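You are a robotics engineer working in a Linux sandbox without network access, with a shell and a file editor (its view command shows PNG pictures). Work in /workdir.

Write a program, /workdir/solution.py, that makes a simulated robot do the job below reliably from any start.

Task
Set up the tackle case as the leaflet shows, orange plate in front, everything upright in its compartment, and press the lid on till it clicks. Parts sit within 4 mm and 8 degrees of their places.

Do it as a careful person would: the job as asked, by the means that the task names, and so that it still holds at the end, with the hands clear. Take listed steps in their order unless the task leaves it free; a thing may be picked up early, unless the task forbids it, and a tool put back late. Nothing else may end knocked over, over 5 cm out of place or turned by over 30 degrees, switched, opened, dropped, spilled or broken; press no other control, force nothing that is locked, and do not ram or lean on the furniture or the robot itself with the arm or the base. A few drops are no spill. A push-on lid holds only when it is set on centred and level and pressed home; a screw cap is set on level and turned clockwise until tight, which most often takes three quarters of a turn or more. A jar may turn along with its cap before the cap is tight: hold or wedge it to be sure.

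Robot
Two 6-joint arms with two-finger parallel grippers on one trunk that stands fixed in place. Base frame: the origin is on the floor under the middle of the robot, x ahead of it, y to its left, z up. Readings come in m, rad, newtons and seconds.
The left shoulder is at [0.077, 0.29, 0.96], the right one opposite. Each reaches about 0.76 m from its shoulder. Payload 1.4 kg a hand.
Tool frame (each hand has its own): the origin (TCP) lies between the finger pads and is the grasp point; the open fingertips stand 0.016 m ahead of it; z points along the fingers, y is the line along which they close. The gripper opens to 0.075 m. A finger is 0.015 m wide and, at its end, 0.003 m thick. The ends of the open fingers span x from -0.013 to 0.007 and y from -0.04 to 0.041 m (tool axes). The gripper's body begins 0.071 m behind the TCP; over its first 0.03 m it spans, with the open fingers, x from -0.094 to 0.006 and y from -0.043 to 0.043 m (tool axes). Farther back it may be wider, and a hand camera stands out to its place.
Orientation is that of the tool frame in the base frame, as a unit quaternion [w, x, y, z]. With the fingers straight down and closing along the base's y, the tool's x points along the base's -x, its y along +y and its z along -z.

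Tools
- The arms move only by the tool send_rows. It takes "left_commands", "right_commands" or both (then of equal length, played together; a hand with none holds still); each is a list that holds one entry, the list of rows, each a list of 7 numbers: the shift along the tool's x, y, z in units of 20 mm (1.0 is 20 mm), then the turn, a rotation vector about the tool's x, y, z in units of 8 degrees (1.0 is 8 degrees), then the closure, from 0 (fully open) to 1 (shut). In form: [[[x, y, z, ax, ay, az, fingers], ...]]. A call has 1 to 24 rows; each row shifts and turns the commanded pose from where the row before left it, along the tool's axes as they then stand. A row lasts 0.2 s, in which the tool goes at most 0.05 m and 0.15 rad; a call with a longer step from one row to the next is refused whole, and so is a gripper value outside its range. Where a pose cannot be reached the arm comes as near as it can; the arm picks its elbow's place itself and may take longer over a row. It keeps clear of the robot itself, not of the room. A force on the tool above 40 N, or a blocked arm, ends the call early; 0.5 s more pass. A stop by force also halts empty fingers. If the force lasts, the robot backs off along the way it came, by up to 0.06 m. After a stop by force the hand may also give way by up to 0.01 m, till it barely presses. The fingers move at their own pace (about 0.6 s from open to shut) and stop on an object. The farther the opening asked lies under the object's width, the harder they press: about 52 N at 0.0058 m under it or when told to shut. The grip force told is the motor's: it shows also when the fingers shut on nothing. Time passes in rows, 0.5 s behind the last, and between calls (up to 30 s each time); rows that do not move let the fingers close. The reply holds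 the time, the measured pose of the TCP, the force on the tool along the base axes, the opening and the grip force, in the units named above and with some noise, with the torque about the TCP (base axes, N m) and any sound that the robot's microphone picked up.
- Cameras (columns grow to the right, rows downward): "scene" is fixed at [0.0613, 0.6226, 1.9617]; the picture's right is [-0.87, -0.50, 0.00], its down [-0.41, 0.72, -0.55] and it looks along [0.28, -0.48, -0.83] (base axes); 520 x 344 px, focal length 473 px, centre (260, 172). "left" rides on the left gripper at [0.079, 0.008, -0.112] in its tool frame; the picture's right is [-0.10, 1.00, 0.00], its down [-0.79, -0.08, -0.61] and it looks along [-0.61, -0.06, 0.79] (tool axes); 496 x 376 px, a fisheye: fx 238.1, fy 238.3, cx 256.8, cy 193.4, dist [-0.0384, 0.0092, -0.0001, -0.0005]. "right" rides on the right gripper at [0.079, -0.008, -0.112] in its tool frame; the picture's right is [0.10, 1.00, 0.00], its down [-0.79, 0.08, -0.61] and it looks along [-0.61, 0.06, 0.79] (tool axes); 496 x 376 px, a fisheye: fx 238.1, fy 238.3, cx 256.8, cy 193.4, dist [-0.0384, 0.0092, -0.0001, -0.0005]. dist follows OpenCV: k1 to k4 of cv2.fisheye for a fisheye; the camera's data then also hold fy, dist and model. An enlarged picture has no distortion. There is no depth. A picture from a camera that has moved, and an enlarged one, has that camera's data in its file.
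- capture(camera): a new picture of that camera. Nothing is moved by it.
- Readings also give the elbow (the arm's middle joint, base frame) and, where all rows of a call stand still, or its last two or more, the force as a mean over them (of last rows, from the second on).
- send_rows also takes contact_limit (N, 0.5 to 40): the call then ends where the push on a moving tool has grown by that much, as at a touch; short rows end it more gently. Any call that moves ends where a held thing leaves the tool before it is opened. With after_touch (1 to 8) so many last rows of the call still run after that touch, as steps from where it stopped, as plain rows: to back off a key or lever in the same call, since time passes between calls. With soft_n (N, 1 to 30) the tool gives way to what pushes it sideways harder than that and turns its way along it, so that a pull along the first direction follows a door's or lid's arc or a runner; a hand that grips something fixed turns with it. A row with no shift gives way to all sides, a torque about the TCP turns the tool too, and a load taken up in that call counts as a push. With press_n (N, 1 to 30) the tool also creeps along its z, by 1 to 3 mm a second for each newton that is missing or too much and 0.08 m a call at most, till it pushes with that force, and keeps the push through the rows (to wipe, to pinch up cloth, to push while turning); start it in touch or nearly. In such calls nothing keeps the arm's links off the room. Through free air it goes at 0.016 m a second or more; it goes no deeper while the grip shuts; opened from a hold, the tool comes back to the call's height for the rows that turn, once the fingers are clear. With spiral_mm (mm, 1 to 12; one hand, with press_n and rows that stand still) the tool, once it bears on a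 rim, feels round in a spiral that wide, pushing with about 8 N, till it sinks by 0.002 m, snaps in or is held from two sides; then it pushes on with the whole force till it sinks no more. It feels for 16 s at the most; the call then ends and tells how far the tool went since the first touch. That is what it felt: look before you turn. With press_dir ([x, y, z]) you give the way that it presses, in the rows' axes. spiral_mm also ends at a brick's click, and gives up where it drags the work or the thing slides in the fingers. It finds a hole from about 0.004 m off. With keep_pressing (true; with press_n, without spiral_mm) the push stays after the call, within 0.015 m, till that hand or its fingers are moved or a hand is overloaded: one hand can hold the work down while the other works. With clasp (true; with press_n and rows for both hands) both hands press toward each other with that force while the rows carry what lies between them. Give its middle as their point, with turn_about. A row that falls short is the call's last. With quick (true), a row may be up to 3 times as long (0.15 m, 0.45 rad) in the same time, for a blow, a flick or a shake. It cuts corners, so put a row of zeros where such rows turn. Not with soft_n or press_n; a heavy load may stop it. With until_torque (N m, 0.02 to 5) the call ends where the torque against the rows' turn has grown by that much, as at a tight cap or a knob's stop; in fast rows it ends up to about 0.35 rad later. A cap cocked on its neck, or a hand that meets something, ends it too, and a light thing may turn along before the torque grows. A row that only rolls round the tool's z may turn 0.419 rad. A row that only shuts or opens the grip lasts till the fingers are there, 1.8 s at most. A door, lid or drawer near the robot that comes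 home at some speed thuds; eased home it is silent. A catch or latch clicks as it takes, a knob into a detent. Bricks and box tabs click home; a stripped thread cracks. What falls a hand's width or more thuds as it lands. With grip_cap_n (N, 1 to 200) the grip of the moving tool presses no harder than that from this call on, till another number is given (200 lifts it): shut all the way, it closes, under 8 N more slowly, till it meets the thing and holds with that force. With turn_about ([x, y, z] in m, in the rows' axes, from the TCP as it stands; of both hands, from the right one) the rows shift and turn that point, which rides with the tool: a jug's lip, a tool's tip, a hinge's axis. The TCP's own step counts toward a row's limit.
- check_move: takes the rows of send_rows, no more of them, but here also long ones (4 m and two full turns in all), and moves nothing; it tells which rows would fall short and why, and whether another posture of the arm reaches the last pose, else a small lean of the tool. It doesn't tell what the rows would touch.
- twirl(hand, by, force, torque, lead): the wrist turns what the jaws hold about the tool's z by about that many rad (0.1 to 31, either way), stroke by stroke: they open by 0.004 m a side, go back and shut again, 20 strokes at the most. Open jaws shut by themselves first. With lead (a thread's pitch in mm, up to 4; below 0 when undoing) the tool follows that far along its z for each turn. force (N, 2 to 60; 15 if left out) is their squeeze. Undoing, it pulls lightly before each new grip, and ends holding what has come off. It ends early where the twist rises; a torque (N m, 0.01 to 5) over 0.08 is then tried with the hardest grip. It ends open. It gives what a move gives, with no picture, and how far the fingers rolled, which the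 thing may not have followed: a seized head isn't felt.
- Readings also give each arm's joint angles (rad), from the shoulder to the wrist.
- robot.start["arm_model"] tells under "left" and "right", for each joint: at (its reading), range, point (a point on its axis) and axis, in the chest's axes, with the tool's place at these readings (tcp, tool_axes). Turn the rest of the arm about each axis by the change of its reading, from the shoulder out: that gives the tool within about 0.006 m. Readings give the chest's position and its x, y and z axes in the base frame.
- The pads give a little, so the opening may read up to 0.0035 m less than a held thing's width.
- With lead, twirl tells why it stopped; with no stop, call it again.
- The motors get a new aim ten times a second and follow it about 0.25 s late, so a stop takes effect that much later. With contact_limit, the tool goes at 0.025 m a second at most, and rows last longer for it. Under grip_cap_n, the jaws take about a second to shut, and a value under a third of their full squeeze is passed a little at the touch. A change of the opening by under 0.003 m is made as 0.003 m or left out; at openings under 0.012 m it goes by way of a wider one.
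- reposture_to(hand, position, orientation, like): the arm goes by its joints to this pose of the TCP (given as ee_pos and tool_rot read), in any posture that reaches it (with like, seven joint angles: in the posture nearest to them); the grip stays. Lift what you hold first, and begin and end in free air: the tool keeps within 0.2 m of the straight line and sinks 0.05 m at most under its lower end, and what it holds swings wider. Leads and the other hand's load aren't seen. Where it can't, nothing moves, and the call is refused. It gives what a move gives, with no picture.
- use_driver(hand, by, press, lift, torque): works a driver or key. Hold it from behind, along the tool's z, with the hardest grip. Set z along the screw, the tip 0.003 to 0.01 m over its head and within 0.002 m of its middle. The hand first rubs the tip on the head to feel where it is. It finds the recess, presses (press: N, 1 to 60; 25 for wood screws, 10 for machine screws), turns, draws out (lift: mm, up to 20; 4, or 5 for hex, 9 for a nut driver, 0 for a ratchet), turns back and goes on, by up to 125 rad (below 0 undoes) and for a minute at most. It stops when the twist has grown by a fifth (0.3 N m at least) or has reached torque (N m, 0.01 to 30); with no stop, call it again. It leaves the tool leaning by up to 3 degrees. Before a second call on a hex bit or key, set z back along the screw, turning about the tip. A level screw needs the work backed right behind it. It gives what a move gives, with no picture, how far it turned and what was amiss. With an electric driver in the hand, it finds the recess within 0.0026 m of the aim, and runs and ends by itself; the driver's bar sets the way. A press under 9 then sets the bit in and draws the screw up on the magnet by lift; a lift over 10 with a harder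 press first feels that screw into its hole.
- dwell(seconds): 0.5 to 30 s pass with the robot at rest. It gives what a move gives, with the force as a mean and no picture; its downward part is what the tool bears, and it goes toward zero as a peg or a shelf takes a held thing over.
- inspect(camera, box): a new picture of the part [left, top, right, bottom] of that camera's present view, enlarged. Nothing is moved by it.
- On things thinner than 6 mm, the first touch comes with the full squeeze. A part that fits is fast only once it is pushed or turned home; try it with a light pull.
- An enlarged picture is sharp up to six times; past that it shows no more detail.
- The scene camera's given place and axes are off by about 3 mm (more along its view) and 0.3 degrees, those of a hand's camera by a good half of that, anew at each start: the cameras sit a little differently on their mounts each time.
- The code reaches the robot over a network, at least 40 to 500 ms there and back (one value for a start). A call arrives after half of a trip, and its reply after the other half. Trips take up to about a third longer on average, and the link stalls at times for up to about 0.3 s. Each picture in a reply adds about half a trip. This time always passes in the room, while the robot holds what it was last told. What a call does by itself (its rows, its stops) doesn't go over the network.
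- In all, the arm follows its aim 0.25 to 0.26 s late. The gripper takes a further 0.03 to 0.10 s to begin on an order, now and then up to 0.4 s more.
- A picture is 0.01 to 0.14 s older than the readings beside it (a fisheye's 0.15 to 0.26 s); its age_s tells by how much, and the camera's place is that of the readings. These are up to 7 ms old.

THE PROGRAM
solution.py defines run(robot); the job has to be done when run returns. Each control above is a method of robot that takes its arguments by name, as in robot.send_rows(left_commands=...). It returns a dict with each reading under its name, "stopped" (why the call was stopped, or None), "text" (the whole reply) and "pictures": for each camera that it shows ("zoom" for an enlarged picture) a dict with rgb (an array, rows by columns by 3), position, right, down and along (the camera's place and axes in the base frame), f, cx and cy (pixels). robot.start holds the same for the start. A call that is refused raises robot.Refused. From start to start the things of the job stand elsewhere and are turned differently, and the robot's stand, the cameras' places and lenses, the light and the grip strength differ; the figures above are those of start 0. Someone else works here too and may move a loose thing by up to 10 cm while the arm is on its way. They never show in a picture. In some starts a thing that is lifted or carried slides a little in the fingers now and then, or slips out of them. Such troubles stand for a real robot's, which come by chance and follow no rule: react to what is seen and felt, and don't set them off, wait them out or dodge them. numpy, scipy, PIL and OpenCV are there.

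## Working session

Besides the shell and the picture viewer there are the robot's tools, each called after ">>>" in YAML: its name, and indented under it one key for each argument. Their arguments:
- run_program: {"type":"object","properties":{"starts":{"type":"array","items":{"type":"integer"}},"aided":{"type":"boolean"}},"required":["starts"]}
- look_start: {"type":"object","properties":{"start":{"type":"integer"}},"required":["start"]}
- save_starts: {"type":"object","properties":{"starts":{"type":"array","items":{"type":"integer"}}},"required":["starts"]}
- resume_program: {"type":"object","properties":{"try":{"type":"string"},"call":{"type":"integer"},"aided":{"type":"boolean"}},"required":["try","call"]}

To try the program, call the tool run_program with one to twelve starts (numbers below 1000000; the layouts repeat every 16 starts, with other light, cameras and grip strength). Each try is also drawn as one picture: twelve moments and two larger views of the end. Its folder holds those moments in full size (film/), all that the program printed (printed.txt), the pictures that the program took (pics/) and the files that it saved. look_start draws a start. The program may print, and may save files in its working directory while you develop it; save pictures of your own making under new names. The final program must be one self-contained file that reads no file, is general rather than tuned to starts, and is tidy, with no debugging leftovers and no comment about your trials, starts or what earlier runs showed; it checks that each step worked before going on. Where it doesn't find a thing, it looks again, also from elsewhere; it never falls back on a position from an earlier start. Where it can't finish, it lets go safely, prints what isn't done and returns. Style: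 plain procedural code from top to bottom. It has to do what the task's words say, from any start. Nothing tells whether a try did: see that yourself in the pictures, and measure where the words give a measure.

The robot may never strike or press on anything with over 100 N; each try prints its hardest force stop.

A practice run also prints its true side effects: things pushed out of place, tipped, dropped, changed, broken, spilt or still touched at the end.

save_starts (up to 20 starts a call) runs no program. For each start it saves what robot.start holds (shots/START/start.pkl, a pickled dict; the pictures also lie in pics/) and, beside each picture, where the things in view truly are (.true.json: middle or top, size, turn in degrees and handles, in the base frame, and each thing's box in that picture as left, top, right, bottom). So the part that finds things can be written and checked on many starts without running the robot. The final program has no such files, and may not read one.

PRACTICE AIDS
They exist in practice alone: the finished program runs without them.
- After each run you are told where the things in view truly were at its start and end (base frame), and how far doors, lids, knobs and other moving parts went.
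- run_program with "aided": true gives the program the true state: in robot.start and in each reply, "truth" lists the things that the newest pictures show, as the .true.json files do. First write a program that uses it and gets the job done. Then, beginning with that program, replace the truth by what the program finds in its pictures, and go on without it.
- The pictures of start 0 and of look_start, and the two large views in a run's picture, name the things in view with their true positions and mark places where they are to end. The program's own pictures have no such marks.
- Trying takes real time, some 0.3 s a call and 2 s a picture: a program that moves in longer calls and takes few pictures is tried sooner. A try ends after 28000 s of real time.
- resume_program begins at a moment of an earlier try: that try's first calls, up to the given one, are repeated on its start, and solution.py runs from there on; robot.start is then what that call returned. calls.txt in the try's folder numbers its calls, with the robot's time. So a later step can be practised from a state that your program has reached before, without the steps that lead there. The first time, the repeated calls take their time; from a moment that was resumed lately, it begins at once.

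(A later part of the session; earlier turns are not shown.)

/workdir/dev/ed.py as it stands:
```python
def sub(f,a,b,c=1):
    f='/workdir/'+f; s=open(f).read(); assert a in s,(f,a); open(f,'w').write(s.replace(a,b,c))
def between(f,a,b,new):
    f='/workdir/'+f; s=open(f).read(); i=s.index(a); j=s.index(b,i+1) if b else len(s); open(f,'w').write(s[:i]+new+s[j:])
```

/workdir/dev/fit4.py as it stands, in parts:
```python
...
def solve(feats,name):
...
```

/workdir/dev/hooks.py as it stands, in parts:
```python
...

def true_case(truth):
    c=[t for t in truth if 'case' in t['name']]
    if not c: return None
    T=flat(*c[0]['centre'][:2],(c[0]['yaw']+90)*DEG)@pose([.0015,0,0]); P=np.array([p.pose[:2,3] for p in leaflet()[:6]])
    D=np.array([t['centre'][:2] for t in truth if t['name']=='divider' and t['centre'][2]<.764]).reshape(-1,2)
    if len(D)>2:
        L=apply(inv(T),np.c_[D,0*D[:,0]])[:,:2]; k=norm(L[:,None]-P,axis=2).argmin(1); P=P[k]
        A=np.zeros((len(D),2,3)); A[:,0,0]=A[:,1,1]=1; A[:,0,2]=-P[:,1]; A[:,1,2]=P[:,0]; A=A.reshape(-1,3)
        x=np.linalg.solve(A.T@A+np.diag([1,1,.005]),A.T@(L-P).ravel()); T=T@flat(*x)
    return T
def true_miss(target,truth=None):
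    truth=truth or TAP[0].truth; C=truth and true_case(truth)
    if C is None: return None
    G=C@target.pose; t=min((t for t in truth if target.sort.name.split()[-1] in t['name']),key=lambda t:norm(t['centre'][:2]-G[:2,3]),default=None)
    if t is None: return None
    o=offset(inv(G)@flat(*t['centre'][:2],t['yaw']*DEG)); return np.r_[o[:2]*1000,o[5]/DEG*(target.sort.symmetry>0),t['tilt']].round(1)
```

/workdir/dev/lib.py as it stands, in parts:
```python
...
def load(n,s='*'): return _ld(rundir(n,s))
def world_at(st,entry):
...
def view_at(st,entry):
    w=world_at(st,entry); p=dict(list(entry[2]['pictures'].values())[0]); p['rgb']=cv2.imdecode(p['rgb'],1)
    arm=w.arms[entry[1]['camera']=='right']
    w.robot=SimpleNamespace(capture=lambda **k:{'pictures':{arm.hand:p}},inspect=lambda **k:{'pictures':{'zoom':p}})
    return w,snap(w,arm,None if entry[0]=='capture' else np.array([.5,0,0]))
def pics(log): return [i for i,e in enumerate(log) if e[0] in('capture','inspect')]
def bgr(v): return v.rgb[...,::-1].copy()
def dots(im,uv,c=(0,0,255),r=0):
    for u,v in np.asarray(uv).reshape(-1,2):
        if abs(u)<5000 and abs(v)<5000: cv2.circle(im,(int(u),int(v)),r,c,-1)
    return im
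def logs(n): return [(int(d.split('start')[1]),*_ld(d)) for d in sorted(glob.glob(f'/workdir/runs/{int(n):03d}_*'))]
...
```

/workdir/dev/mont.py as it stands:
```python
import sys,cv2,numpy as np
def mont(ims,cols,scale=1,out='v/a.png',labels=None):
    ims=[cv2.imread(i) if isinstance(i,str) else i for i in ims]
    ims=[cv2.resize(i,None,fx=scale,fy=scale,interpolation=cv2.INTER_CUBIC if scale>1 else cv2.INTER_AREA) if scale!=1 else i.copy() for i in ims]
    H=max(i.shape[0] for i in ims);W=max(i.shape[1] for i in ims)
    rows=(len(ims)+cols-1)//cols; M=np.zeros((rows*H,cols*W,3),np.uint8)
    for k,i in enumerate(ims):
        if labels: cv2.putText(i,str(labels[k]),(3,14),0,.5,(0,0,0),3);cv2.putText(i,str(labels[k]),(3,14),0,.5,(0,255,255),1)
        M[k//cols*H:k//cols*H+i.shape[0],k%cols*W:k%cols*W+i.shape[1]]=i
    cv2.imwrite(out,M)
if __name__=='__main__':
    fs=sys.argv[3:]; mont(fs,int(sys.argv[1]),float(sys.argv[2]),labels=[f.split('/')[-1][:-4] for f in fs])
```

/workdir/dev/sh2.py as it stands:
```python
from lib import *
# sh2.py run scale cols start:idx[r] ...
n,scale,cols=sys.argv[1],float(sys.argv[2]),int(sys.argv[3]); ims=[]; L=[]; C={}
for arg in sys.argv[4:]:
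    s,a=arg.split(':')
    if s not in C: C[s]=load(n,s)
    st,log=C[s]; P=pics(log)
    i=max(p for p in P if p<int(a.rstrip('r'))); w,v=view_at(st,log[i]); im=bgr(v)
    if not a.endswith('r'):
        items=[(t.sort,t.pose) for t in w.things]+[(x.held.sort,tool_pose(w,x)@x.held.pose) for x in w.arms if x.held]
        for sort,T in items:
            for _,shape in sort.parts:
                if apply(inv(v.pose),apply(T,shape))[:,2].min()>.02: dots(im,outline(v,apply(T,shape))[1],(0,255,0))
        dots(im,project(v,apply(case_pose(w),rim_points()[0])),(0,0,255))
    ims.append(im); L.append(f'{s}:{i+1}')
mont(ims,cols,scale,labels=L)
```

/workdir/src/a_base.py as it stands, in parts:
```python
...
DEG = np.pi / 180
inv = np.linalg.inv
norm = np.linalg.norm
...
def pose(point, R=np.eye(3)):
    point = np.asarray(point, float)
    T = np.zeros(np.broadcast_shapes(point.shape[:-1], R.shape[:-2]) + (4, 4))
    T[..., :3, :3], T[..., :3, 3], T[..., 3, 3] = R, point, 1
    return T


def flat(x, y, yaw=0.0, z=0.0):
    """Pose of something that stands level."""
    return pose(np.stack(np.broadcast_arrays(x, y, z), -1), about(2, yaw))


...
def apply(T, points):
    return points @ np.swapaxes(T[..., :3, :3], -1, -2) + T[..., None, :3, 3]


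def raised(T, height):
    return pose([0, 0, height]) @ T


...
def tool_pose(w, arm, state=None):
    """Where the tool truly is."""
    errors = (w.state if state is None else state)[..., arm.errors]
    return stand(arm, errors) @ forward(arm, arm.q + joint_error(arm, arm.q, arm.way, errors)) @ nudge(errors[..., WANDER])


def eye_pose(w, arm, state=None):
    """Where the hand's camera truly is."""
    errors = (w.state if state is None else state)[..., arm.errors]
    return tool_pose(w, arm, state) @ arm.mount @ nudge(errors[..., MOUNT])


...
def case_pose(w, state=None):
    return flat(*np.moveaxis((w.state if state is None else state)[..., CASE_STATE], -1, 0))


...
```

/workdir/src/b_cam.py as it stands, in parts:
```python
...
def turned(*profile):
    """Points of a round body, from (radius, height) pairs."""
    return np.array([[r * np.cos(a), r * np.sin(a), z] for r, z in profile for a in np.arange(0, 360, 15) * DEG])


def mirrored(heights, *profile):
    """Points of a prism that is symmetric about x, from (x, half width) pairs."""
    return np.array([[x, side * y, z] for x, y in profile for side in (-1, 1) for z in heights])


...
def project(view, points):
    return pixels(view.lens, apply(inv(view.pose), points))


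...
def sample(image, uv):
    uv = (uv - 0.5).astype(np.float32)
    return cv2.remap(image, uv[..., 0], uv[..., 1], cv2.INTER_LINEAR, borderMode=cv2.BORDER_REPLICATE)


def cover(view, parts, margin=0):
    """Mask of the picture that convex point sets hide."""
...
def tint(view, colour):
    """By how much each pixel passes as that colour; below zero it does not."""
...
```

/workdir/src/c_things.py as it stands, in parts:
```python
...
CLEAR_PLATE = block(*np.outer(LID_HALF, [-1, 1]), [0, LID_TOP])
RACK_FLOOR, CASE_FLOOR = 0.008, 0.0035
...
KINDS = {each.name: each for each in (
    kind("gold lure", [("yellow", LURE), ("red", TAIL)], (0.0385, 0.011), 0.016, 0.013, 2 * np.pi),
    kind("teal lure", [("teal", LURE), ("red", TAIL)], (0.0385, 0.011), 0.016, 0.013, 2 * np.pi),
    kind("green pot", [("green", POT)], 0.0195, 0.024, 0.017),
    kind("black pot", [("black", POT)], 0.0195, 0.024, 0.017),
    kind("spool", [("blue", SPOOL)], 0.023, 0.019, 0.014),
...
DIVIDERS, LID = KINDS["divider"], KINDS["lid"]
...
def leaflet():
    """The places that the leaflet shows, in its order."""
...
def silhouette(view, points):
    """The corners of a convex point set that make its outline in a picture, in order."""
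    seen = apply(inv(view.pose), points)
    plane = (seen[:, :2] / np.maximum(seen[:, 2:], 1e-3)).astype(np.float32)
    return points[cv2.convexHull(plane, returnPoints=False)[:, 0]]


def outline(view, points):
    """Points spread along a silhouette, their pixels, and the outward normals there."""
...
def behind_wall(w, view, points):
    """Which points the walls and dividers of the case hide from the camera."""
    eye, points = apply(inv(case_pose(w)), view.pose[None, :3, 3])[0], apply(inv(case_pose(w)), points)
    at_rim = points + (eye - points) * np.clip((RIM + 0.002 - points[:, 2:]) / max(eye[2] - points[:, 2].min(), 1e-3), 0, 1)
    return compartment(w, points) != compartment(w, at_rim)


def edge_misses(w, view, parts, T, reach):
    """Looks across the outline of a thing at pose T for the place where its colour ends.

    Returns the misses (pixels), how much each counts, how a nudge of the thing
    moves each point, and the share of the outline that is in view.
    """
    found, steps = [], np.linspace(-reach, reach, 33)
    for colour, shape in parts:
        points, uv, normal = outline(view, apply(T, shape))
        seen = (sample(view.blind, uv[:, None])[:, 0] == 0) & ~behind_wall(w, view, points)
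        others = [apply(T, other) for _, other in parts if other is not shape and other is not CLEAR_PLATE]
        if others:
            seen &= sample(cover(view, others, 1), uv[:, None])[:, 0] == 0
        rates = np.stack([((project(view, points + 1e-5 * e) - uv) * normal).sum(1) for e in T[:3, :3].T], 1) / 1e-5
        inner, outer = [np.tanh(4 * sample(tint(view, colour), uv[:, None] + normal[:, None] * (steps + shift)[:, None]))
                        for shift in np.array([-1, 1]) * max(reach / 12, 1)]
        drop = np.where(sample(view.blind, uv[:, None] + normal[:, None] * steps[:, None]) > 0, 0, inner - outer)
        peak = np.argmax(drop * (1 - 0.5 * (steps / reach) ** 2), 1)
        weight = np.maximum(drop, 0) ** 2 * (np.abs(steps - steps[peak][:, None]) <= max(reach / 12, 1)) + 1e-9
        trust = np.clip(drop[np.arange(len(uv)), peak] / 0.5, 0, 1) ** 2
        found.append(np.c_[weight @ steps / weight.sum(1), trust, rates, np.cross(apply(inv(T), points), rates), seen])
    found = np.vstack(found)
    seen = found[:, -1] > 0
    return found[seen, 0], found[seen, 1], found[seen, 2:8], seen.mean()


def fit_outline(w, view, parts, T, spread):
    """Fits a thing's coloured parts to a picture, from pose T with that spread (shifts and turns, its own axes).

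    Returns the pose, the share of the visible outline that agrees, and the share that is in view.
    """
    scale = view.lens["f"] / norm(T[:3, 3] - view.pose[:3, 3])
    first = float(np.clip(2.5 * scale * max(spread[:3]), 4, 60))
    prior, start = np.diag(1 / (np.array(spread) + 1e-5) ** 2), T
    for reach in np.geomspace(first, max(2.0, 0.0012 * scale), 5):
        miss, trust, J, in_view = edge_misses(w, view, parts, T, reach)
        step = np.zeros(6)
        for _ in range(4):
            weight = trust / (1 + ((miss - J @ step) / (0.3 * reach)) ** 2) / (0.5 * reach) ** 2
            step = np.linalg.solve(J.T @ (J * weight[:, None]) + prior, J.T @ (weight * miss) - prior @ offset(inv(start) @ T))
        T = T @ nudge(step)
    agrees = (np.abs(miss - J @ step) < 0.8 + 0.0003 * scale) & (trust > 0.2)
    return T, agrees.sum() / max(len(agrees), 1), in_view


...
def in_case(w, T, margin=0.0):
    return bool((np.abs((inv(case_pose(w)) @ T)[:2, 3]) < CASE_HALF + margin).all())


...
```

View /workdir/runs/030_start2/film.png

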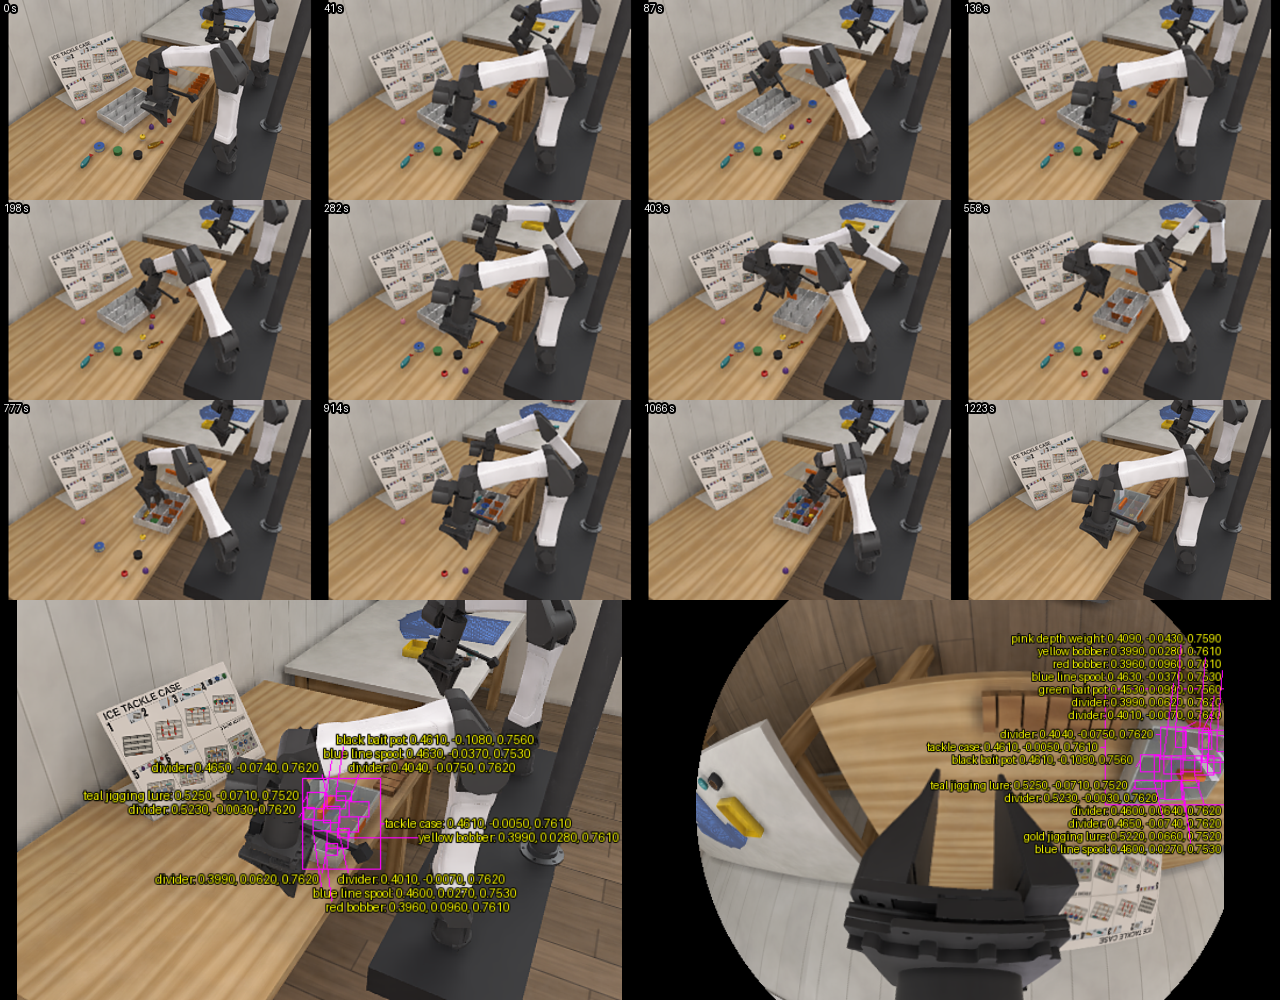

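```bash
cd /workdir; cat >> dev/lib.py <<'E'
_h=open('/workdir/dev/hooks.py').read(); exec(_h[_h.index('def true_case'):])
E
cat > dev/q1.py <<'E'
from lib import *
# q1.py run start idx place
def trace(n,s,i0,k,back=6,fwd=3):
    st,log=load(n,s); tgt=leaflet()[k]
    j=max(p for p in pics(log) if p<i0); held=pickle.loads(log[j][2]['world'])['held']; h=int(held[1] is not None)
    print(s,tgt.sort.name,'hand',h)
    for i in range(i0-back,i0+fwd):
        w=world_at(st,log[i+1]); a=w.arms[h]; T=tool_pose(w,a); E=inv(case_pose(w)@tgt.pose)@T@held[h][1]; C=inv(case_pose(w)@tgt.pose)@T
        t=min((t for t in log[i][2]['truth'] if tgt.sort.name.split()[-1] in t['name']),key=lambda t:norm(t['centre'][:2]-T[:2,3]+[-.0,0]))
        print(' ',i+1,log[i][0][:7],'est',(E[:3,3]*1000).round(1),'true',true_miss(tgt,log[i][2]['truth']),'z',round(t['foot_top_z'][0]*1000-740),'w',round(a.width*1000,1),('yaw %d lean %d'%(np.arctan2(C[1,2],C[0,2])/DEG,np.arccos(-C[2,2])/DEG)) if i==i0 else '')
if __name__=='__main__':
  for a in sys.argv[2:]: trace(sys.argv[1],*map(int,a.split(':')))
E
python3 dev/q1.py 30 2:489:8 2:584:11 0:468:9 0:556:11 2:702:14 3:690:14 8:462:6
```

```text
2 green pot hand 0
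  484 send_ro est [ 0.5 -1.  19.4] true [-3.5 -0.6  0.   1. ] z 24 w 37.6 
  485 send_ro est [ 0.5 -0.1 12.3] true [-2.5  0.4  0.   1. ] z 18 w 37.6 
  486 inspect est [ 1.   0.1 12.3] true [-2.5  0.4  0.   1. ] z 18 w 37.6 
  487 send_ro est [-0.1 -1.   8.7] true [-3.5  0.4  0.   1. ] z 14 w 37.6 
  488 send_ro est [ 0.5 -0.4  5. ] true [-3.5  0.4  0.   0. ] z 10 w 37.6 
  489 send_ro est [-1.2  0.5 -1.1] true [-5.4  1.5  0.   0. ] z 4 w 37.6 
  490 send_ro est [-0.3 -0.3 -0.4] true [-5.3  1.1  0.   0. ] z 4 w 44.4 yaw 0 lean 19
  491 send_ro est [-1.7 -0.3 52.5] true [-5.3  0.9  0.   0. ] z 4 w 44.8 
  492 capture est [-1.9 -0.3 51.9] true [-5.3  0.9  0.   0. ] z 4 w 44.8 
2 black pot hand 0
  579 send_ro est [-0.1 -0.1 19.8] true [-5.8 -0.7 -0.   0. ] z 24 w 37.6 
  580 send_ro est [-1.2  1.7  8.9] true [-6.8  0.3 -0.   1. ] z 14 w 37.6 
  581 inspect est [-1.   1.7  8.8] true [-6.8  0.3 -0.   1. ] z 14 w 37.6 
  582 send_ro est [ 2.1 -1.8  6.9] true [-3.9 -2.8 -0.   1. ] z 11 w 37.6 
  583 send_ro est [-1.   0.8  1.8] true [-6.8  0.3 -0.   0. ] z 6 w 37.6 
  584 send_ro est [-0.4  0.3  0.3] true [-5.8 -0.7 -0.   0. ] z 5 w 37.6 
  585 send_ro est [0.5 0.7 0.6] true [-4.7 -0.9 -0.   0. ] z 4 w 43.2 yaw 0 lean 30
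  586 send_ro est [ 1.3  0.8 50.1] true [-4.6  0.2 -0.   0. ] z 4 w 44.8 
  587 capture est [ 0.7  1.3 49.4] true [-4.6  0.2 -0.   0. ] z 4 w 44.8 
0 spool hand 1
  463 send_ro est [ 0.3  0.5 20.7] true [ 0.1  0.6 -0.   1. ] z 24 w 44.8 
  464 send_ro est [-1.4 -0.7 11.8] true [-1.9 -0.4 -0.   0. ] z 15 w 44.8 
  465 inspect est [-1.7 -0.5 11.3] true [-1.9 -0.4 -0.   0. ] z 15 w 44.8 
  466 send_ro est [1.8 0.4 9.2] true [ 1.1  0.6 -0.   1. ] z 12 w 44.8 
  467 send_ro est [1.8 0.6 4.8] true [ 1.1  0.6 -0.   1. ] z 8 w 44.8 
  468 send_ro est [2.  0.7 1. ] true [ 1.1  0.6 -0.   1. ] z 4 w 44.8 
  469 send_ro est [ 2.5 -0.8  0.8] true [ 2.2 -1.8 -0.   0. ] z 4 w 49.6 yaw -1 lean 20
  470 send_ro est [ 1.6 -2.2 55.3] true [ 0.2 -3.8 -0.   0. ] z 4 w 49.6 
  471 capture est [ 2.4 -4.4 54.7] true [ 0.2 -3.8 -0.   0. ] z 4 w 49.6 
0 black pot hand 1
  551 send_ro est [-0.  -0.4 19.7] true [-4.4 -1.1 -0.   0. ] z 24 w 37.8 
  552 send_ro est [ 0.2 -0.6 12.9] true [-4.4 -1.1 -0.   0. ] z 17 w 37.8 
  553 inspect est [ 0.3 -0.5 12.3] true [-4.4 -1.1 -0.   0. ] z 17 w 37.8 
  554 send_ro est [-4.6 -0.7  3.2] true [-9.4 -1.1 -0.   0. ] z 7 w 37.8 
  555 send_ro est [-4.3 -0.8 -0.1] true [-8.4 -1.1 -0.   0. ] z 4 w 37.8 
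  556 send_ro est [-4.6 -0.3 -1. ] true [-8.4 -1.1 -0.   0. ] z 4 w 37.8 
  557 send_ro est [-3.9 -0.6 -0.7] true [-8.4 -1.1 -0.   0. ] z 4 w 38.1 yaw 0 lean 29
  558 send_ro est [-4.5 -1.8 55.1] true [ 5.5  3.  -0.   0. ] z 4 w 42.6 
  559 capture est [ 5.9  1.4 54.4] true [ 5.5  3.  -0.   0. ] z 4 w 42.6 
2 pink weight hand 0
  697 send_ro est [-0.7 -0.1 20. ] true [ 3.8  0.  -0.   0. ] z 24 w 23.6 
  698 send_ro est [ 0.6 -0.2 13.7] true [ 4.8 -1.  -0.   0. ] z 18 w 23.6 
  699 inspect est [ 0.6 -0.3 13.7] true [ 4.8 -1.  -0.   0. ] z 18 w 23.6 
  700 send_ro est [-0.1  0.3  6.6] true [ 4.8 -0.  -0.   0. ] z 11 w 23.6 
  701 send_ro est [ 0.7 -0.6  5.6] true [ 4.8 -1.  -0.   0. ] z 9 w 23.6 
  702 send_ro est [ 1.2 -1.8  1. ] true [ 5.8 -2.  -0.   0. ] z 4 w 23.6 
  703 send_ro est [ 0.7 -1.7  0.2] true [ 4.8 -2.  -0.   0. ] z 4 w 37.6 yaw 0 lean 24
  704 send_ro est [ 1.1 -1.8 53.6] true [ 4.8 -2.  -0.   0. ] z 4 w 37.6 
  705 capture est [ 1.6 -1.7 53.2] true [ 4.8 -2.  -0.   0. ] z 4 w 37.6 
3 pink weight hand 0
  685 send_ro est [-0.6 -0.2 22.2] true [-1.1 -5.1  0.   0. ] z 26 w 24.0 
  686 send_ro est [ 0.7  0.9 14. ] true [-0.1 -4.1  0.   1. ] z 17 w 24.0 
  687 inspect est [ 1.6  1.5 13. ] true [-0.1 -4.1  0.   1. ] z 17 w 24.0 
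  688 send_ro est [0.7 0.5 7.2] true [-0.1 -4.1  0.   1. ] z 11 w 24.0 
  689 send_ro est [ 1.1 -0.5  4.2] true [-0.1 -6.1  0.   0. ] z 8 w 24.0 
  690 send_ro est [ 0.5 -0.5  0.3] true [-0.1 -5.1  0.   0. ] z 4 w 24.0 
  691 send_ro est [ 0.8 -0.3  0.3] true [-0.1 -5.1  0.   0. ] z 4 w 26.3 yaw -90 lean 39
  692 send_ro est [ 1.6 -0.8 55.8] true [-0.1 -4.8  0.   0. ] z 4 w 30.0 
  693 capture est [ 2.7 -1.8 55.2] true [-0.1 -4.8  0.   0. ] z 4 w 30.0 
8 gold lure hand 0
  457 send_ro est [ 0.7  0.4 18.4] true [ 7.8  0.8 -0.2  0. ] z 27 w 20.4 
  458 send_ro est [ 1.1  2.3 16.1] true [ 7.8  1.8 -0.2  1. ] z 25 w 20.4 
  459 inspect est [ 0.7  1.9 16.4] true [ 7.8  1.8 -0.2  1. ] z 25 w 20.4 
  460 send_ro est [ 1.6  2.1 12. ] true [ 7.8  1.8 -0.2  1. ] z 21 w 20.4 
  461 send_ro est [ 0.7 -0.6  4.8] true [ 6.8 -0.2 -0.2  0. ] z 13 w 20.4 
  462 send_ro est [ 0.5 -0.9 -2.2] true [ 6.8 -0.2 -0.2  0. ] z 6 w 20.4 
  463 send_ro est [ 1.1  1.7 -1.8] true [ 6.8 -0.3 -0.2  0. ] z 4 w 30.9 yaw 101 lean 0
  464 send_ro est [-0.4 -1.9 49.1] true [ 7.3 -2.5  5.5  0. ] z 4 w 34.5 
  465 capture est [ 2.4  2.4 48.9] true [ 7.3 -2.5  5.5  0. ] z 4 w 34.5 
```

```bash
cd /workdir; p(){ awk -v a=$2 -v b=$3 '$1>=a && $1<=b' runs/030_start$1/notes.txt | sed 's/  */ /g' | cut -c1-90 | tr '\n' '|'; echo; echo; }; p 2 465 489; p 2 560 584; p 2 680 702; p 3 663 690; p 8 425 462; p 8 470 516;  p 0 563 627; python3 dev/sh2.py 30 0.7 4 2:474 2:486 2:581 2:699 3:687 8:449 8:459 0:553
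```

```text
470 measure 0.92 1 1|473 measure 0.93 1 1|476 sunk [ 2.3 0.1 0.4 -0.9 11.4 1.2]|477 width 0.0376|482 measure 0.91 0.63 0.86|482 grip [ 0.2 -0.4 1.2 0.2 0.2 0. ]|486 measure 0.22 0.27 0.85|489 laid [-1.2 0.5 -1.1 3. 4.8 1.3]|

565 measure 0.95 1 0.99|568 measure 0.97 1 0.99|571 sunk [ 1.3 0.4 -0.2 -1. 5. 3.1]|572 width 0.038|577 measure 0.96 0.63 0.97|577 grip [ 0.7 -0.4 1.3 -1.2 0.3 -0.4]|581 measure 0 0.26 0.86|584 laid [-0.4 0.3 0.3 -1.1 0.1 -1.4]|

683 measure 0.86 1 0.98|686 measure 0.89 1 0.99|689 sunk [ 0.5 -0.1 -1. 2.9 8. 9.6]|690 width 0.0236|695 measure 0.76 0.64 0.85|695 grip [ 1. 0.3 -1.4 -0.5 0.9 0.2]|699 measure 0.39 0.33 0.66|702 laid [ 1.2 -1.8 1. -6.6 -0.3 -2.5]|

668 measure 0.87 1 1|671 measure 0.78 1 1|674 sunk [-0.5 -0.3 -0.1 -6.4 -0.3 0. ]|675 width 0.024|683 measure 0.46 0.63 0.73|683 grip [-0. 0.5 -1.6 0.8 0.8 0.3]|687 measure 0.43 0.35 0|690 laid [ 0.5 0.5 0.3 -0.1 2.1 -3.6]|

438 pack gold lure left [0.501 0.489] 4.3|442 measure 0.96 0.85 0.96|445 measure 0.91 0.83 0.97|448 sunk [ 1. -1.2 -2.1 9. 3.2 -0.5]|449 width 0.0204|455 measure 0.8 0.58 0.71|455 grip [-4.3 0.6 -2. -1.2 -1.8 8.6]|459 measure 0.86 0.57 0.84|459 grip [-1.3 0.2 -1. 0.4 -1.1 -0.7]|462 laid [-0.7 -0.6 -3.2 -2.7 -1.1 2.8]|

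470 measure 0.75 0.87 0.98|470 in place gold lure [ 7.4 -1.7 -2.7 0. 0. 91.7] [ 7.3 -2.5 5.5 0. ]|473 pack gold lure left [0.507 0.08 ] 6.1|477 measure 0.85 0.83 0.78|480 measure 0.88 0.82 0.91|483 sunk [ -2.2 -3.2 -6.7 20.4 7.7 -10.5]|483 pack gold lure left [0.507 0.079] 6.1|488 measure 0.92 0.85 0.2|490 pack gold lure left [0.508 0.081] 7|494 measure 0.83 0.82 0.91|497 measure 0.77 0.81 0.89|500 sunk [-3.5 -3. -5.4 7.1 -0.7 -6.5]|503 pack gold lure left [0.508 0.081] 6.2|507 measure 0.9 0.83 0.73|510 measure 0.85 0.81 0.9|513 sunk [-7. -2. -8.4 6.1 -7.5 5. ]|

563 measure 0.65 1 1|563 in place black pot [ 6.9 2.7 -2.1 0. -0. 0. ] [ 5.5 3. -0. 0. ]|
```

View /workdir/v/a.png

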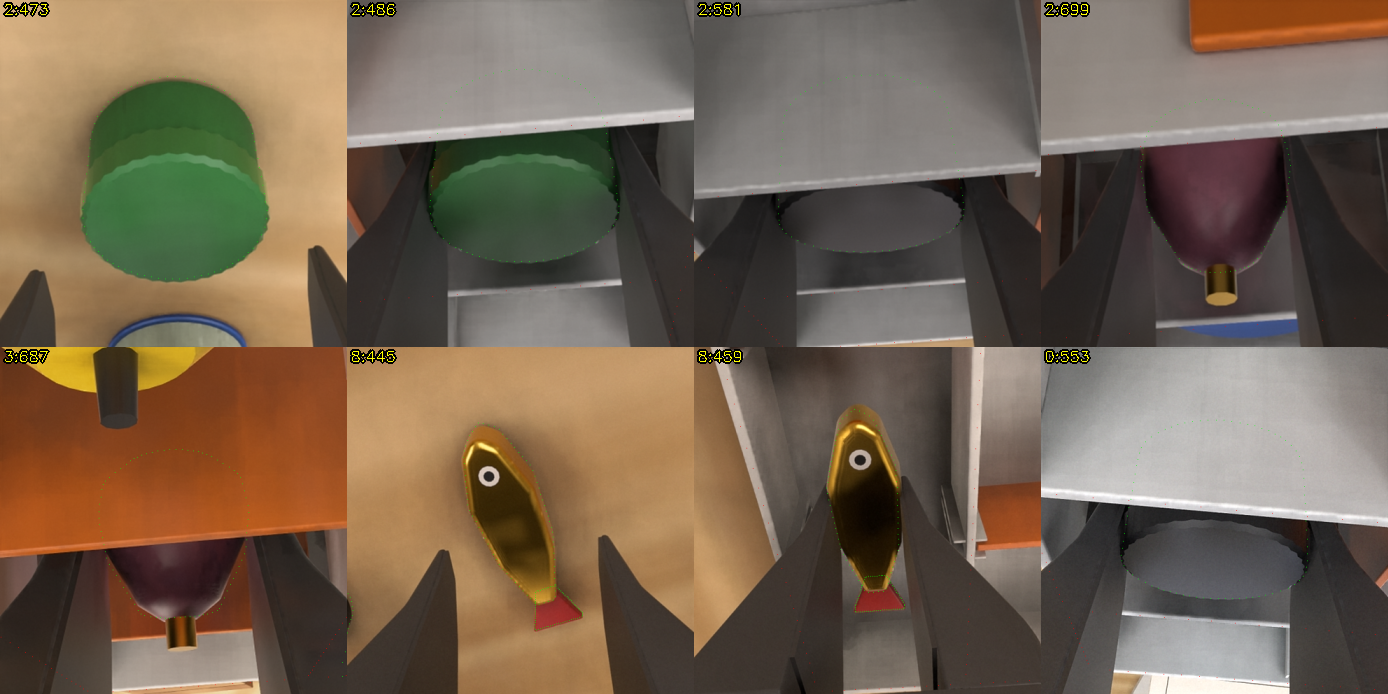

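```bash
cd /workdir; cat > dev/ds.py <<'E'
from lib import *
NM={'gold jigging lure':'gold lure','teal jigging lure':'teal lure','green bait pot':'green pot','black bait pot':'black pot','blue line spool':'spool','pink depth weight':'pink weight','purple depth weight':'purple weight'}
def dataset(*runs):
    "zoom pictures of parts in or over the case: (kind, w, view, true pose in the estimated world, held, tag)"
    for n in runs:
      for s,st,log in logs(n):
        P=pics(log)
        for i in P:
            if log[i][0]!='inspect' or 'truth' not in log[i][2]: continue
            tr=log[i][2]['truth']; C=true_case(tr)
            if C is None or sum(t['name']=='divider' and t['centre'][2]<.764 for t in tr)<3: continue
            w=world_at(st,log[i]); h=int(log[i][1]['camera']=='right'); p=log[i][2]['pictures']['zoom']
            v=SimpleNamespace(lens=p,pose=eye_pose(w,w.arms[h])); best=None
            for t in tr:
                k=KINDS.get(NM.get(t['name'],t['name']))
                if k in(None,DIVIDERS): continue
                T=case_pose(w)@inv(C)@flat(*t['centre'][:2],t['yaw']*DEG,t['foot_top_z'][0]-.74)
                d=norm(project(v,T[None,:3,3]+[0,0,k.height/2])[0]-248)
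                if in_case(w,T) and d<70 and t['tilt']<3 and (best is None or d<best[0]): best=d,k,T
            if best:
                w,v=view_at(st,log[i]); T=best[2]; held=w.arms[h].held is not None
                if not held: T[2,3]=CASE_FLOOR
                yield best[1],w,v,T,held,f'{n}/{s}:{i+1}'
def incl(v,T): d=v.pose[:3,3]-T[:3,3]-[0,0,.015]; return np.arccos(d[2]/norm(d))/DEG
if __name__=='__main__':
    ims=[];L=[];cnt={}
    for k,w,v,T,held,tag in dataset(30):
        if k.name not in sys.argv[1:]: continue
        a=incl(v,T); key=(k.name,held,a>40)
        if held and T[2,3]<.04: continue
        cnt[key]=cnt.get(key,0)+1
        if cnt[key]>1: continue
        im=bgr(v); im=np.clip(255*(im/255.)**.7,0,255).astype(np.uint8)
        for _,sh in k.parts: dots(im,outline(v,apply(T,sh))[1],(0,0,255),1)
        ims.append(im[40:-40,40:-40]); L.append(f'{tag} {a:.0f}')
    mont(ims,4,.8,labels=L)
E
python3 dev/ds.py "green pot" "black pot" spool "red bobber" "pink weight"
```

```text
(no output)
```

View /workdir/v/a.png

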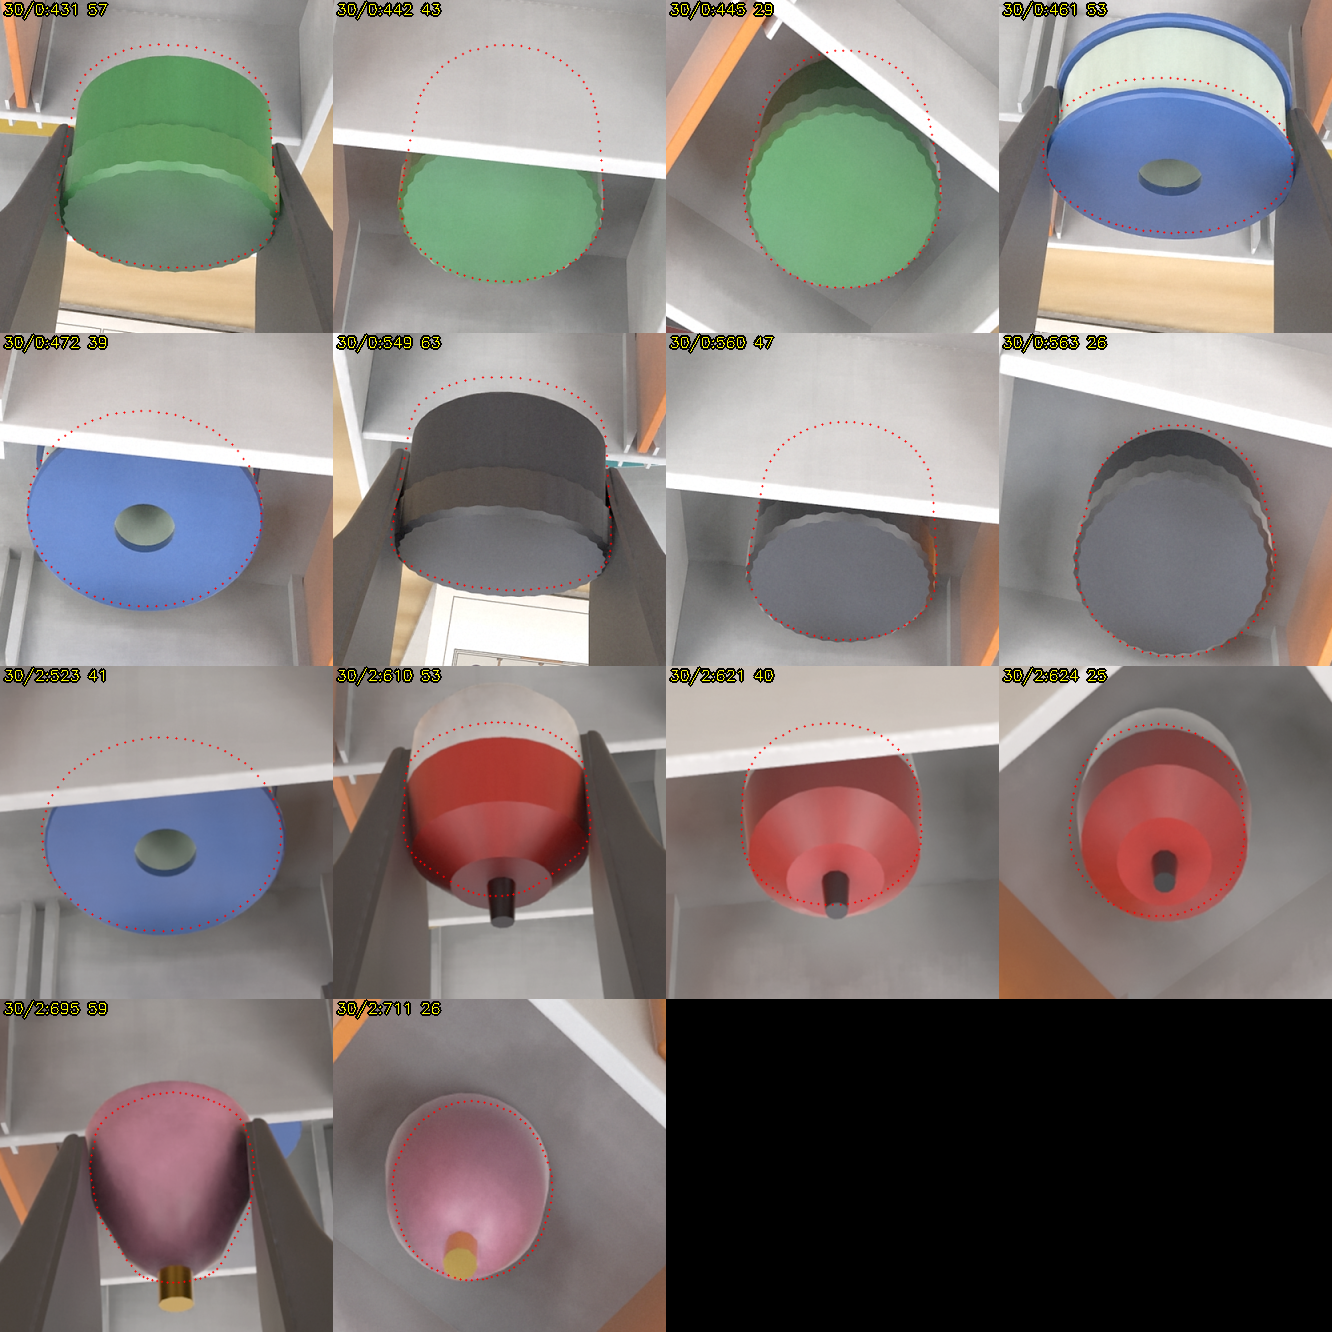

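```bash
cd /workdir; python3 - <<'E'
import sys; sys.path.insert(0,'/workdir/dev')
from ed import *
between('src/c_things.py','def edge_misses','def fit_outline','''def edge_misses(w, view, parts, T, reach, fine):
    """Looks across the outline of a thing at pose T for the place where its colour ends; if fine, for the
    sharpest step, as sheen takes the colour from the very edge.

    Returns the misses (pixels), how much each counts, how a nudge of the thing
    moves each point, and the share of the outline that is in view.
    """
    found, steps, half = [], np.linspace(-reach, reach, 33), max(reach / 12, 1)
    for colour, shape in parts:
        points, uv, normal = outline(view, apply(T, shape))
        seen = (sample(view.blind, uv[:, None])[:, 0] == 0) & ~behind_wall(w, view, points)
        others = [apply(T, other) for _, other in parts if other is not shape and other is not CLEAR_PLATE]
        if others:
            seen &= sample(cover(view, others, 1), uv[:, None])[:, 0] == 0
        rates = np.stack([((project(view, points + 1e-5 * e) - uv) * normal).sum(1) for e in T[:3, :3].T], 1) / 1e-5
        inner, middle, outer = [uv[:, None] + normal[:, None] * (steps + shift)[:, None] for shift in (-half, 0, half)]
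        drop = np.tanh(4 * sample(tint(view, colour), inner)) - np.tanh(4 * sample(tint(view, colour), outer))
        if fine:
            drop = 0.2 * drop + np.tanh(2 * norm(sample(view.log, inner) - sample(view.log, outer), axis=2))
        drop[sample(view.blind, middle) > 0] = 0
        peak = np.argmax(drop * (1 - 0.5 * (steps / reach) ** 2), 1)
        weight = np.maximum(drop, 0) ** 2 * (np.abs(steps - steps[peak][:, None]) <= half) + 1e-9
        trust = np.clip(drop[np.arange(len(uv)), peak] / 0.4, 0, 1) ** 2
        found.append(np.c_[weight @ steps / weight.sum(1), trust, rates, np.cross(apply(inv(T), points), rates), seen])
    found = np.vstack(found)
    seen = found[:, -1] > 0
    return found[seen, 0], found[seen, 1], found[seen, 2:8], seen.mean()


''')
sub('src/c_things.py','edge_misses(w, view, parts, T, reach)\n','edge_misses(w, view, parts, T, reach, reach < 0.003 * scale)\n')
E
cat > dev/fs.py <<'E'
from ds import *
import pickle
D=list(dataset(30))
def edges(w,v,parts,T,reach):
    out=[]
    for j,(c,sh) in enumerate(parts):
        pts,uv,nm=outline(v,apply(T,sh)); seen=(sample(v.blind,uv[:,None])[:,0]==0)&~behind_wall(w,v,pts)
        oth=[apply(T,o) for _,o in parts if o is not sh]
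        miss,trust,_,_=edge_misses(w,v,[(c,sh)],T,reach,True); e=(uv[seen]+nm[seen]*miss[:,None]); ok=trust>.2
        if oth: ok&=sample(cover(v,oth,3),uv[seen][:,None])[:,0]==0 if seen.any() else ok
        out.append((e[ok],trust[ok]))
    return out
def dist(v,pts,e):
    R=project(v,silhouette(v,pts)); S=np.roll(R,-1,0)-R; N=S[:,::-1]*[1,-1]/(norm(S,axis=1,keepdims=True)+1e-9)
    return ((e[:,None]-R)*N).sum(2).max(1)
def pairs(p): return np.reshape(p,(-1,2))*1e-3
M={'pot':(lambda p:[turned(*pairs(p))],[17.5,0,19.3,16,19.3,23,18.5,24],[1,.1,.5,1,.5,.5,.5,.1]),
 'spool':(lambda p:[turned(*pairs(p))],[23,17.5,23,18.5,22.5,19],[.5,.7,.5,.3,.5,.1]),
 'bobber':(lambda p:[turned(*pairs(p))],[13.4,14.5,13.4,23,7,29],[.5,1,.5,1,1,.3]),
 'weight':(lambda p:[turned(*pairs(p))],[11,0,12.7,3,12.8,8,11,15,7.5,21,4,25],[2,.1,1,.1,1,.1,1,.1,1,.1,1,.7]),
 'lure':(lambda p:[mirrored(np.array(p[:2])*1e-3,*pairs(p[2:12])),mirrored(np.array(p[12:14])*1e-3,*pairs(p[14:]))],[1,15.5,-22.5,3.5,-3.4,9.4,20,10.5,35.5,4.8,38.5,.5,7,10,-37.8,9.5,-22.8,3.8],[1]*18)}
for name in sys.argv[1:]:
    f,p0,sp=M[name]; p0=np.array(p0,float); p=p0.copy(); S=[d for d in D if name in d[0].name and not(d[4] and d[3][2,3]<.04)]; X=np.zeros((len(S),4)); dz=0.
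    def Tof(i,x,dz): return raised(S[i][3],dz*1e-3)@flat(x[0]*1e-3,x[1]*1e-3,x[3]*DEG,x[2]*1e-3)
    for reach in (2,1.3,.8,.6):
        sc=[d[2].lens['f']/norm(d[2].pose[:3,3]-d[3][:3,3])*1e-3 for d in S]
        E=[edges(d[1],d[2],list(zip([c for c,_ in d[0].parts],f(p))),Tof(i,X[i],dz),reach*sc[i]) for i,d in enumerate(S)]
        def res1(i,p,x,dz): return np.concatenate([dist(S[i][2],apply(Tof(i,x,dz),sh),e)/sc[i]*np.sqrt(t) for sh,(e,t) in zip(f(p),E[i])])
        for it in range(4):
            n=len(p)+1; N=n+X.size; A=np.zeros((N,N)); b=np.zeros(N); sig=np.r_[sp,1,np.tile([.6,.6,.5,.7],len(S))]; A+=np.diag(1/sig**2); b-=np.r_[p-p0,dz,X.ravel()]/sig**2; R=[]
            for i in range(len(S)):
                z=np.r_[p,dz,X[i]]; g=lambda z:res1(i,z[:n-1],z[n:],z[n-1]); r=g(z); J=np.array([(g(z+.03*e)-r)/.03 for e in np.eye(len(z))]).T
                W=1/(1+(r/(.25*reach))**2)/.3**2; ix=np.r_[:n,n+4*i:n+4*i+4]; A[np.ix_(ix,ix)]+=J.T@(J*W[:,None]); b[ix]-=J.T@(W*r); R.append(r)
            d=np.linalg.solve(A,b); p=p+d[:n-1]; dz+=d[n-1]; X=X+d[n:].reshape(-1,4)
    print(name,len(S),p.round(2).tolist(),'dz',round(dz,2),'med|r|',np.median(np.abs(np.concatenate(R))).round(3),'pose rms',X.std(0),'mean',X.mean(0))
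E
time python3 dev/fs.py pot spool bobber weight lure
```

```text
pot 18 [18.2, 0.21, 19.08, 15.99, 19.35, 22.49, 17.41, 23.85] dz 2.08 med|r| 0.074 pose rms [0.369 0.53  0.279 0.024] mean [0.035 0.259 0.029 0.01 ]
spool 18 [22.78, 17.6, 22.81, 18.59, 22.32, 18.99] dz 1.55 med|r| 0.053 pose rms [0.472 0.359 0.193 0.021] mean [-0.123  0.29   0.022  0.006]
bobber 12 [13.51, 14.22, 12.48, 23.93, 6.69, 29.08] dz 1.57 med|r| 0.04 pose rms [0.295 0.476 0.261 0.028] mean [-0.419 -0.027  0.033  0.008]
weight 4 [11.74, 0.04, 12.96, 3.02, 12.67, 8.0, 11.32, 14.96, 7.5, 21.0, 4.05, 24.45] dz 1.17 med|r| 0.068 pose rms [0.755 0.148 0.184 0.027] mean [ 0.534 -0.49   0.073 -0.   ]
lure 32 [1.63, 14.83, -22.92, 3.55, -3.05, 9.45, 18.41, 10.43, 34.22, 5.43, 37.51, 1.51, 6.79, 10.02, -37.99, 9.48, -22.99, 3.33] dz -0.23 med|r| 0.056 pose rms [0.54  0.547 0.441 0.316] mean [-0.048 -0.602 -0.002 -0.007]
real	0m17.016s
user	0m16.439s
sys	0m0.765s
```

```bash
cd /workdir; cat > dev/fs2.py <<'E'
import sys; sys.argv=sys.argv[:1]
from fs import *
SH={'pot':[18.2,.2,19.08,16,19.35,22.6,17.5,24],'spool':[22.78,17.6,22.81,18.6,22.3,19],'bobber':[13.5,14.2,12.5,23.9,6.7,29.1]}
for k,w,v,T,held,tag in sorted(D,key=lambda d:(d[4],incl(d[2],d[3]))):
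    n=k.name.split()[-1]
    if n not in SH or (held and T[2,3]<.04): continue
    parts=[(k.parts[0][0],turned(*pairs(SH[n])))]
    U,ag,iv=fit_outline(w,v,parts,raised(T,.001),[.003,.003,.003,0,0,0]); d=(U[:3,3]-T[:3,3])*1000
    ray=T[:3,3]+[0,0,.02]-v.pose[:3,3]; ray/=norm(ray); side=np.cross(ray,[0,0,1]); side/=norm(side); up=np.cross(side,ray)
    print(tag,k.name,held,'incl %d az %d'%(incl(v,T),np.arctan2(ray[1],ray[0])/DEG),'depth,side,up',np.array([ray,side,up])@d,round(ag,2),round(iv,2))
E
python3 dev/fs2.py | sed 's/  */ /g'
```

```text
30/2:593 black pot False incl 23 az 31 depth,side,up [-0.93 0.639 -0.122] 0.88 0.81
30/0:532 spool False incl 24 az 20 depth,side,up [-1.594 0.301 0.099] 0.92 0.81
30/2:496 green pot False incl 24 az -34 depth,side,up [-1.004 -0.661 0.328] 0.9 0.82
30/3:522 spool False incl 24 az 33 depth,side,up [-1.885 0.139 0.217] 0.99 1.0
30/3:628 red bobber False incl 24 az 46 depth,side,up [-0.375 -0.08 1.009] 0.96 1.0
30/3:662 yellow bobber False incl 24 az 38 depth,side,up [-1.668 0.075 0.727] 0.99 1.0
30/2:654 yellow bobber False incl 25 az -46 depth,side,up [-1.319 -1.203 0.973] 0.98 1.0
30/3:552 spool False incl 25 az 27 depth,side,up [-0.853 0.573 0.297] 0.88 1.0
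30/3:583 black pot False incl 25 az 15 depth,side,up [-0.142 0.835 0.476] 0.84 0.83
30/2:624 red bobber False incl 25 az -38 depth,side,up [-0.662 -1.017 0.717] 0.95 1.0
30/0:475 spool False incl 25 az 24 depth,side,up [-1.294 0.926 0.318] 0.98 1.0
30/3:488 green pot False incl 25 az 42 depth,side,up [-1.321 -0.364 1.311] 0.92 0.85
30/0:563 black pot False incl 26 az 11 depth,side,up [-0.832 0.65 0.317] 0.89 1.0
30/2:559 spool False incl 28 az 38 depth,side,up [-0.766 0.487 0.695] 0.85 1.0
30/2:526 spool False incl 28 az -40 depth,side,up [-1.585 -0.926 -0.145] 0.95 0.93
30/0:445 green pot False incl 28 az 34 depth,side,up [-1.346 -0.148 0.829] 0.96 0.8
30/3:658 yellow bobber False incl 35 az -88 depth,side,up [-2.195 0.141 0.048] 0.99 1.0
30/0:529 spool False incl 38 az 3 depth,side,up [-0.476 -0.045 0.922] 0.98 0.62
30/0:472 spool False incl 39 az 2 depth,side,up [-1.159 -0.048 1.161] 1.0 0.68
30/2:556 spool False incl 39 az 5 depth,side,up [-0.302 -0.201 1.472] 0.94 0.67
30/3:485 green pot False incl 39 az 6 depth,side,up [-2.053 -0.408 1.661] 0.87 0.59
30/3:580 black pot False incl 39 az 5 depth,side,up [-0.131 0.665 1.455] 0.84 0.62
30/3:549 spool False incl 39 az 5 depth,side,up [-0.732 0.381 1.195] 0.93 0.67
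30/2:493 green pot False incl 39 az -1 depth,side,up [-0.847 -0.498 1.413] 0.87 0.58
30/2:621 red bobber False incl 40 az -2 depth,side,up [-1.208 -0.247 1.387] 0.89 0.74
30/3:517 spool False incl 40 az -1 depth,side,up [-0.908 -0.497 1.136] 0.96 0.65
30/2:651 yellow bobber False incl 40 az -2 depth,side,up [-0.893 0.023 1.801] 1.0 0.74
30/2:523 spool False incl 40 az -2 depth,side,up [-0.618 -0.493 1.213] 0.98 0.64
30/0:442 green pot False incl 42 az 3 depth,side,up [-3.021 0.186 1.182] 0.86 0.56
30/0:560 black pot False incl 47 az 2 depth,side,up [1.054 0.448 1.673] 0.83 0.62
30/2:588 black pot False incl 48 az -2 depth,side,up [-0.605 -0.005 1.762] 0.81 0.5
30/3:623 red bobber False incl 48 az -2 depth,side,up [ 0.854 -0.2 1.402] 0.98 0.56
30/2:610 red bobber True incl 52 az -2 depth,side,up [-0.682 -0.254 1.749] 0.89 0.56
30/3:569 black pot True incl 52 az 5 depth,side,up [-1.198 0.378 2.007] 1.0 0.66
30/0:461 spool True incl 52 az 2 depth,side,up [-0.663 -0.574 1.517] 1.0 0.66
30/3:474 green pot True incl 52 az 5 depth,side,up [0.475 0.25 1.849] 1.0 0.62
30/0:518 spool True incl 53 az 2 depth,side,up [-0.276 -0.212 1.752] 1.0 0.64
30/2:545 spool True incl 53 az 6 depth,side,up [ 0.035 -0.29 1.639] 1.0 0.65
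30/3:506 spool True incl 53 az -1 depth,side,up [-1.517 0.13 1.798] 1.0 0.67
30/2:640 yellow bobber True incl 53 az -2 depth,side,up [-0.118 0.483 1.705] 0.94 0.59
30/3:645 yellow bobber True incl 53 az -1 depth,side,up [-0.581 -0.15 0.665] 0.92 0.57
30/2:482 green pot True incl 53 az -2 depth,side,up [-1.453 0.055 1.688] 1.0 0.62
30/3:538 spool True incl 54 az 5 depth,side,up [-1.512 -0.004 0.691] 1.0 0.66
30/2:512 spool True incl 54 az -2 depth,side,up [ 0.189 -0.292 1.768] 1.0 0.68
30/0:431 green pot True incl 57 az 2 depth,side,up [-0.72 -0.564 1.521] 1.0 0.63
30/0:549 black pot True incl 62 az 2 depth,side,up [ 0.623 -0.406 1.964] 0.98 0.6
30/2:577 black pot True incl 63 az -2 depth,side,up [ 0.654 -1.337 2.469] 1.0 0.63
30/3:612 red bobber True incl 64 az -1 depth,side,up [-0.105 -0.815 1.398] 0.96 0.56
```

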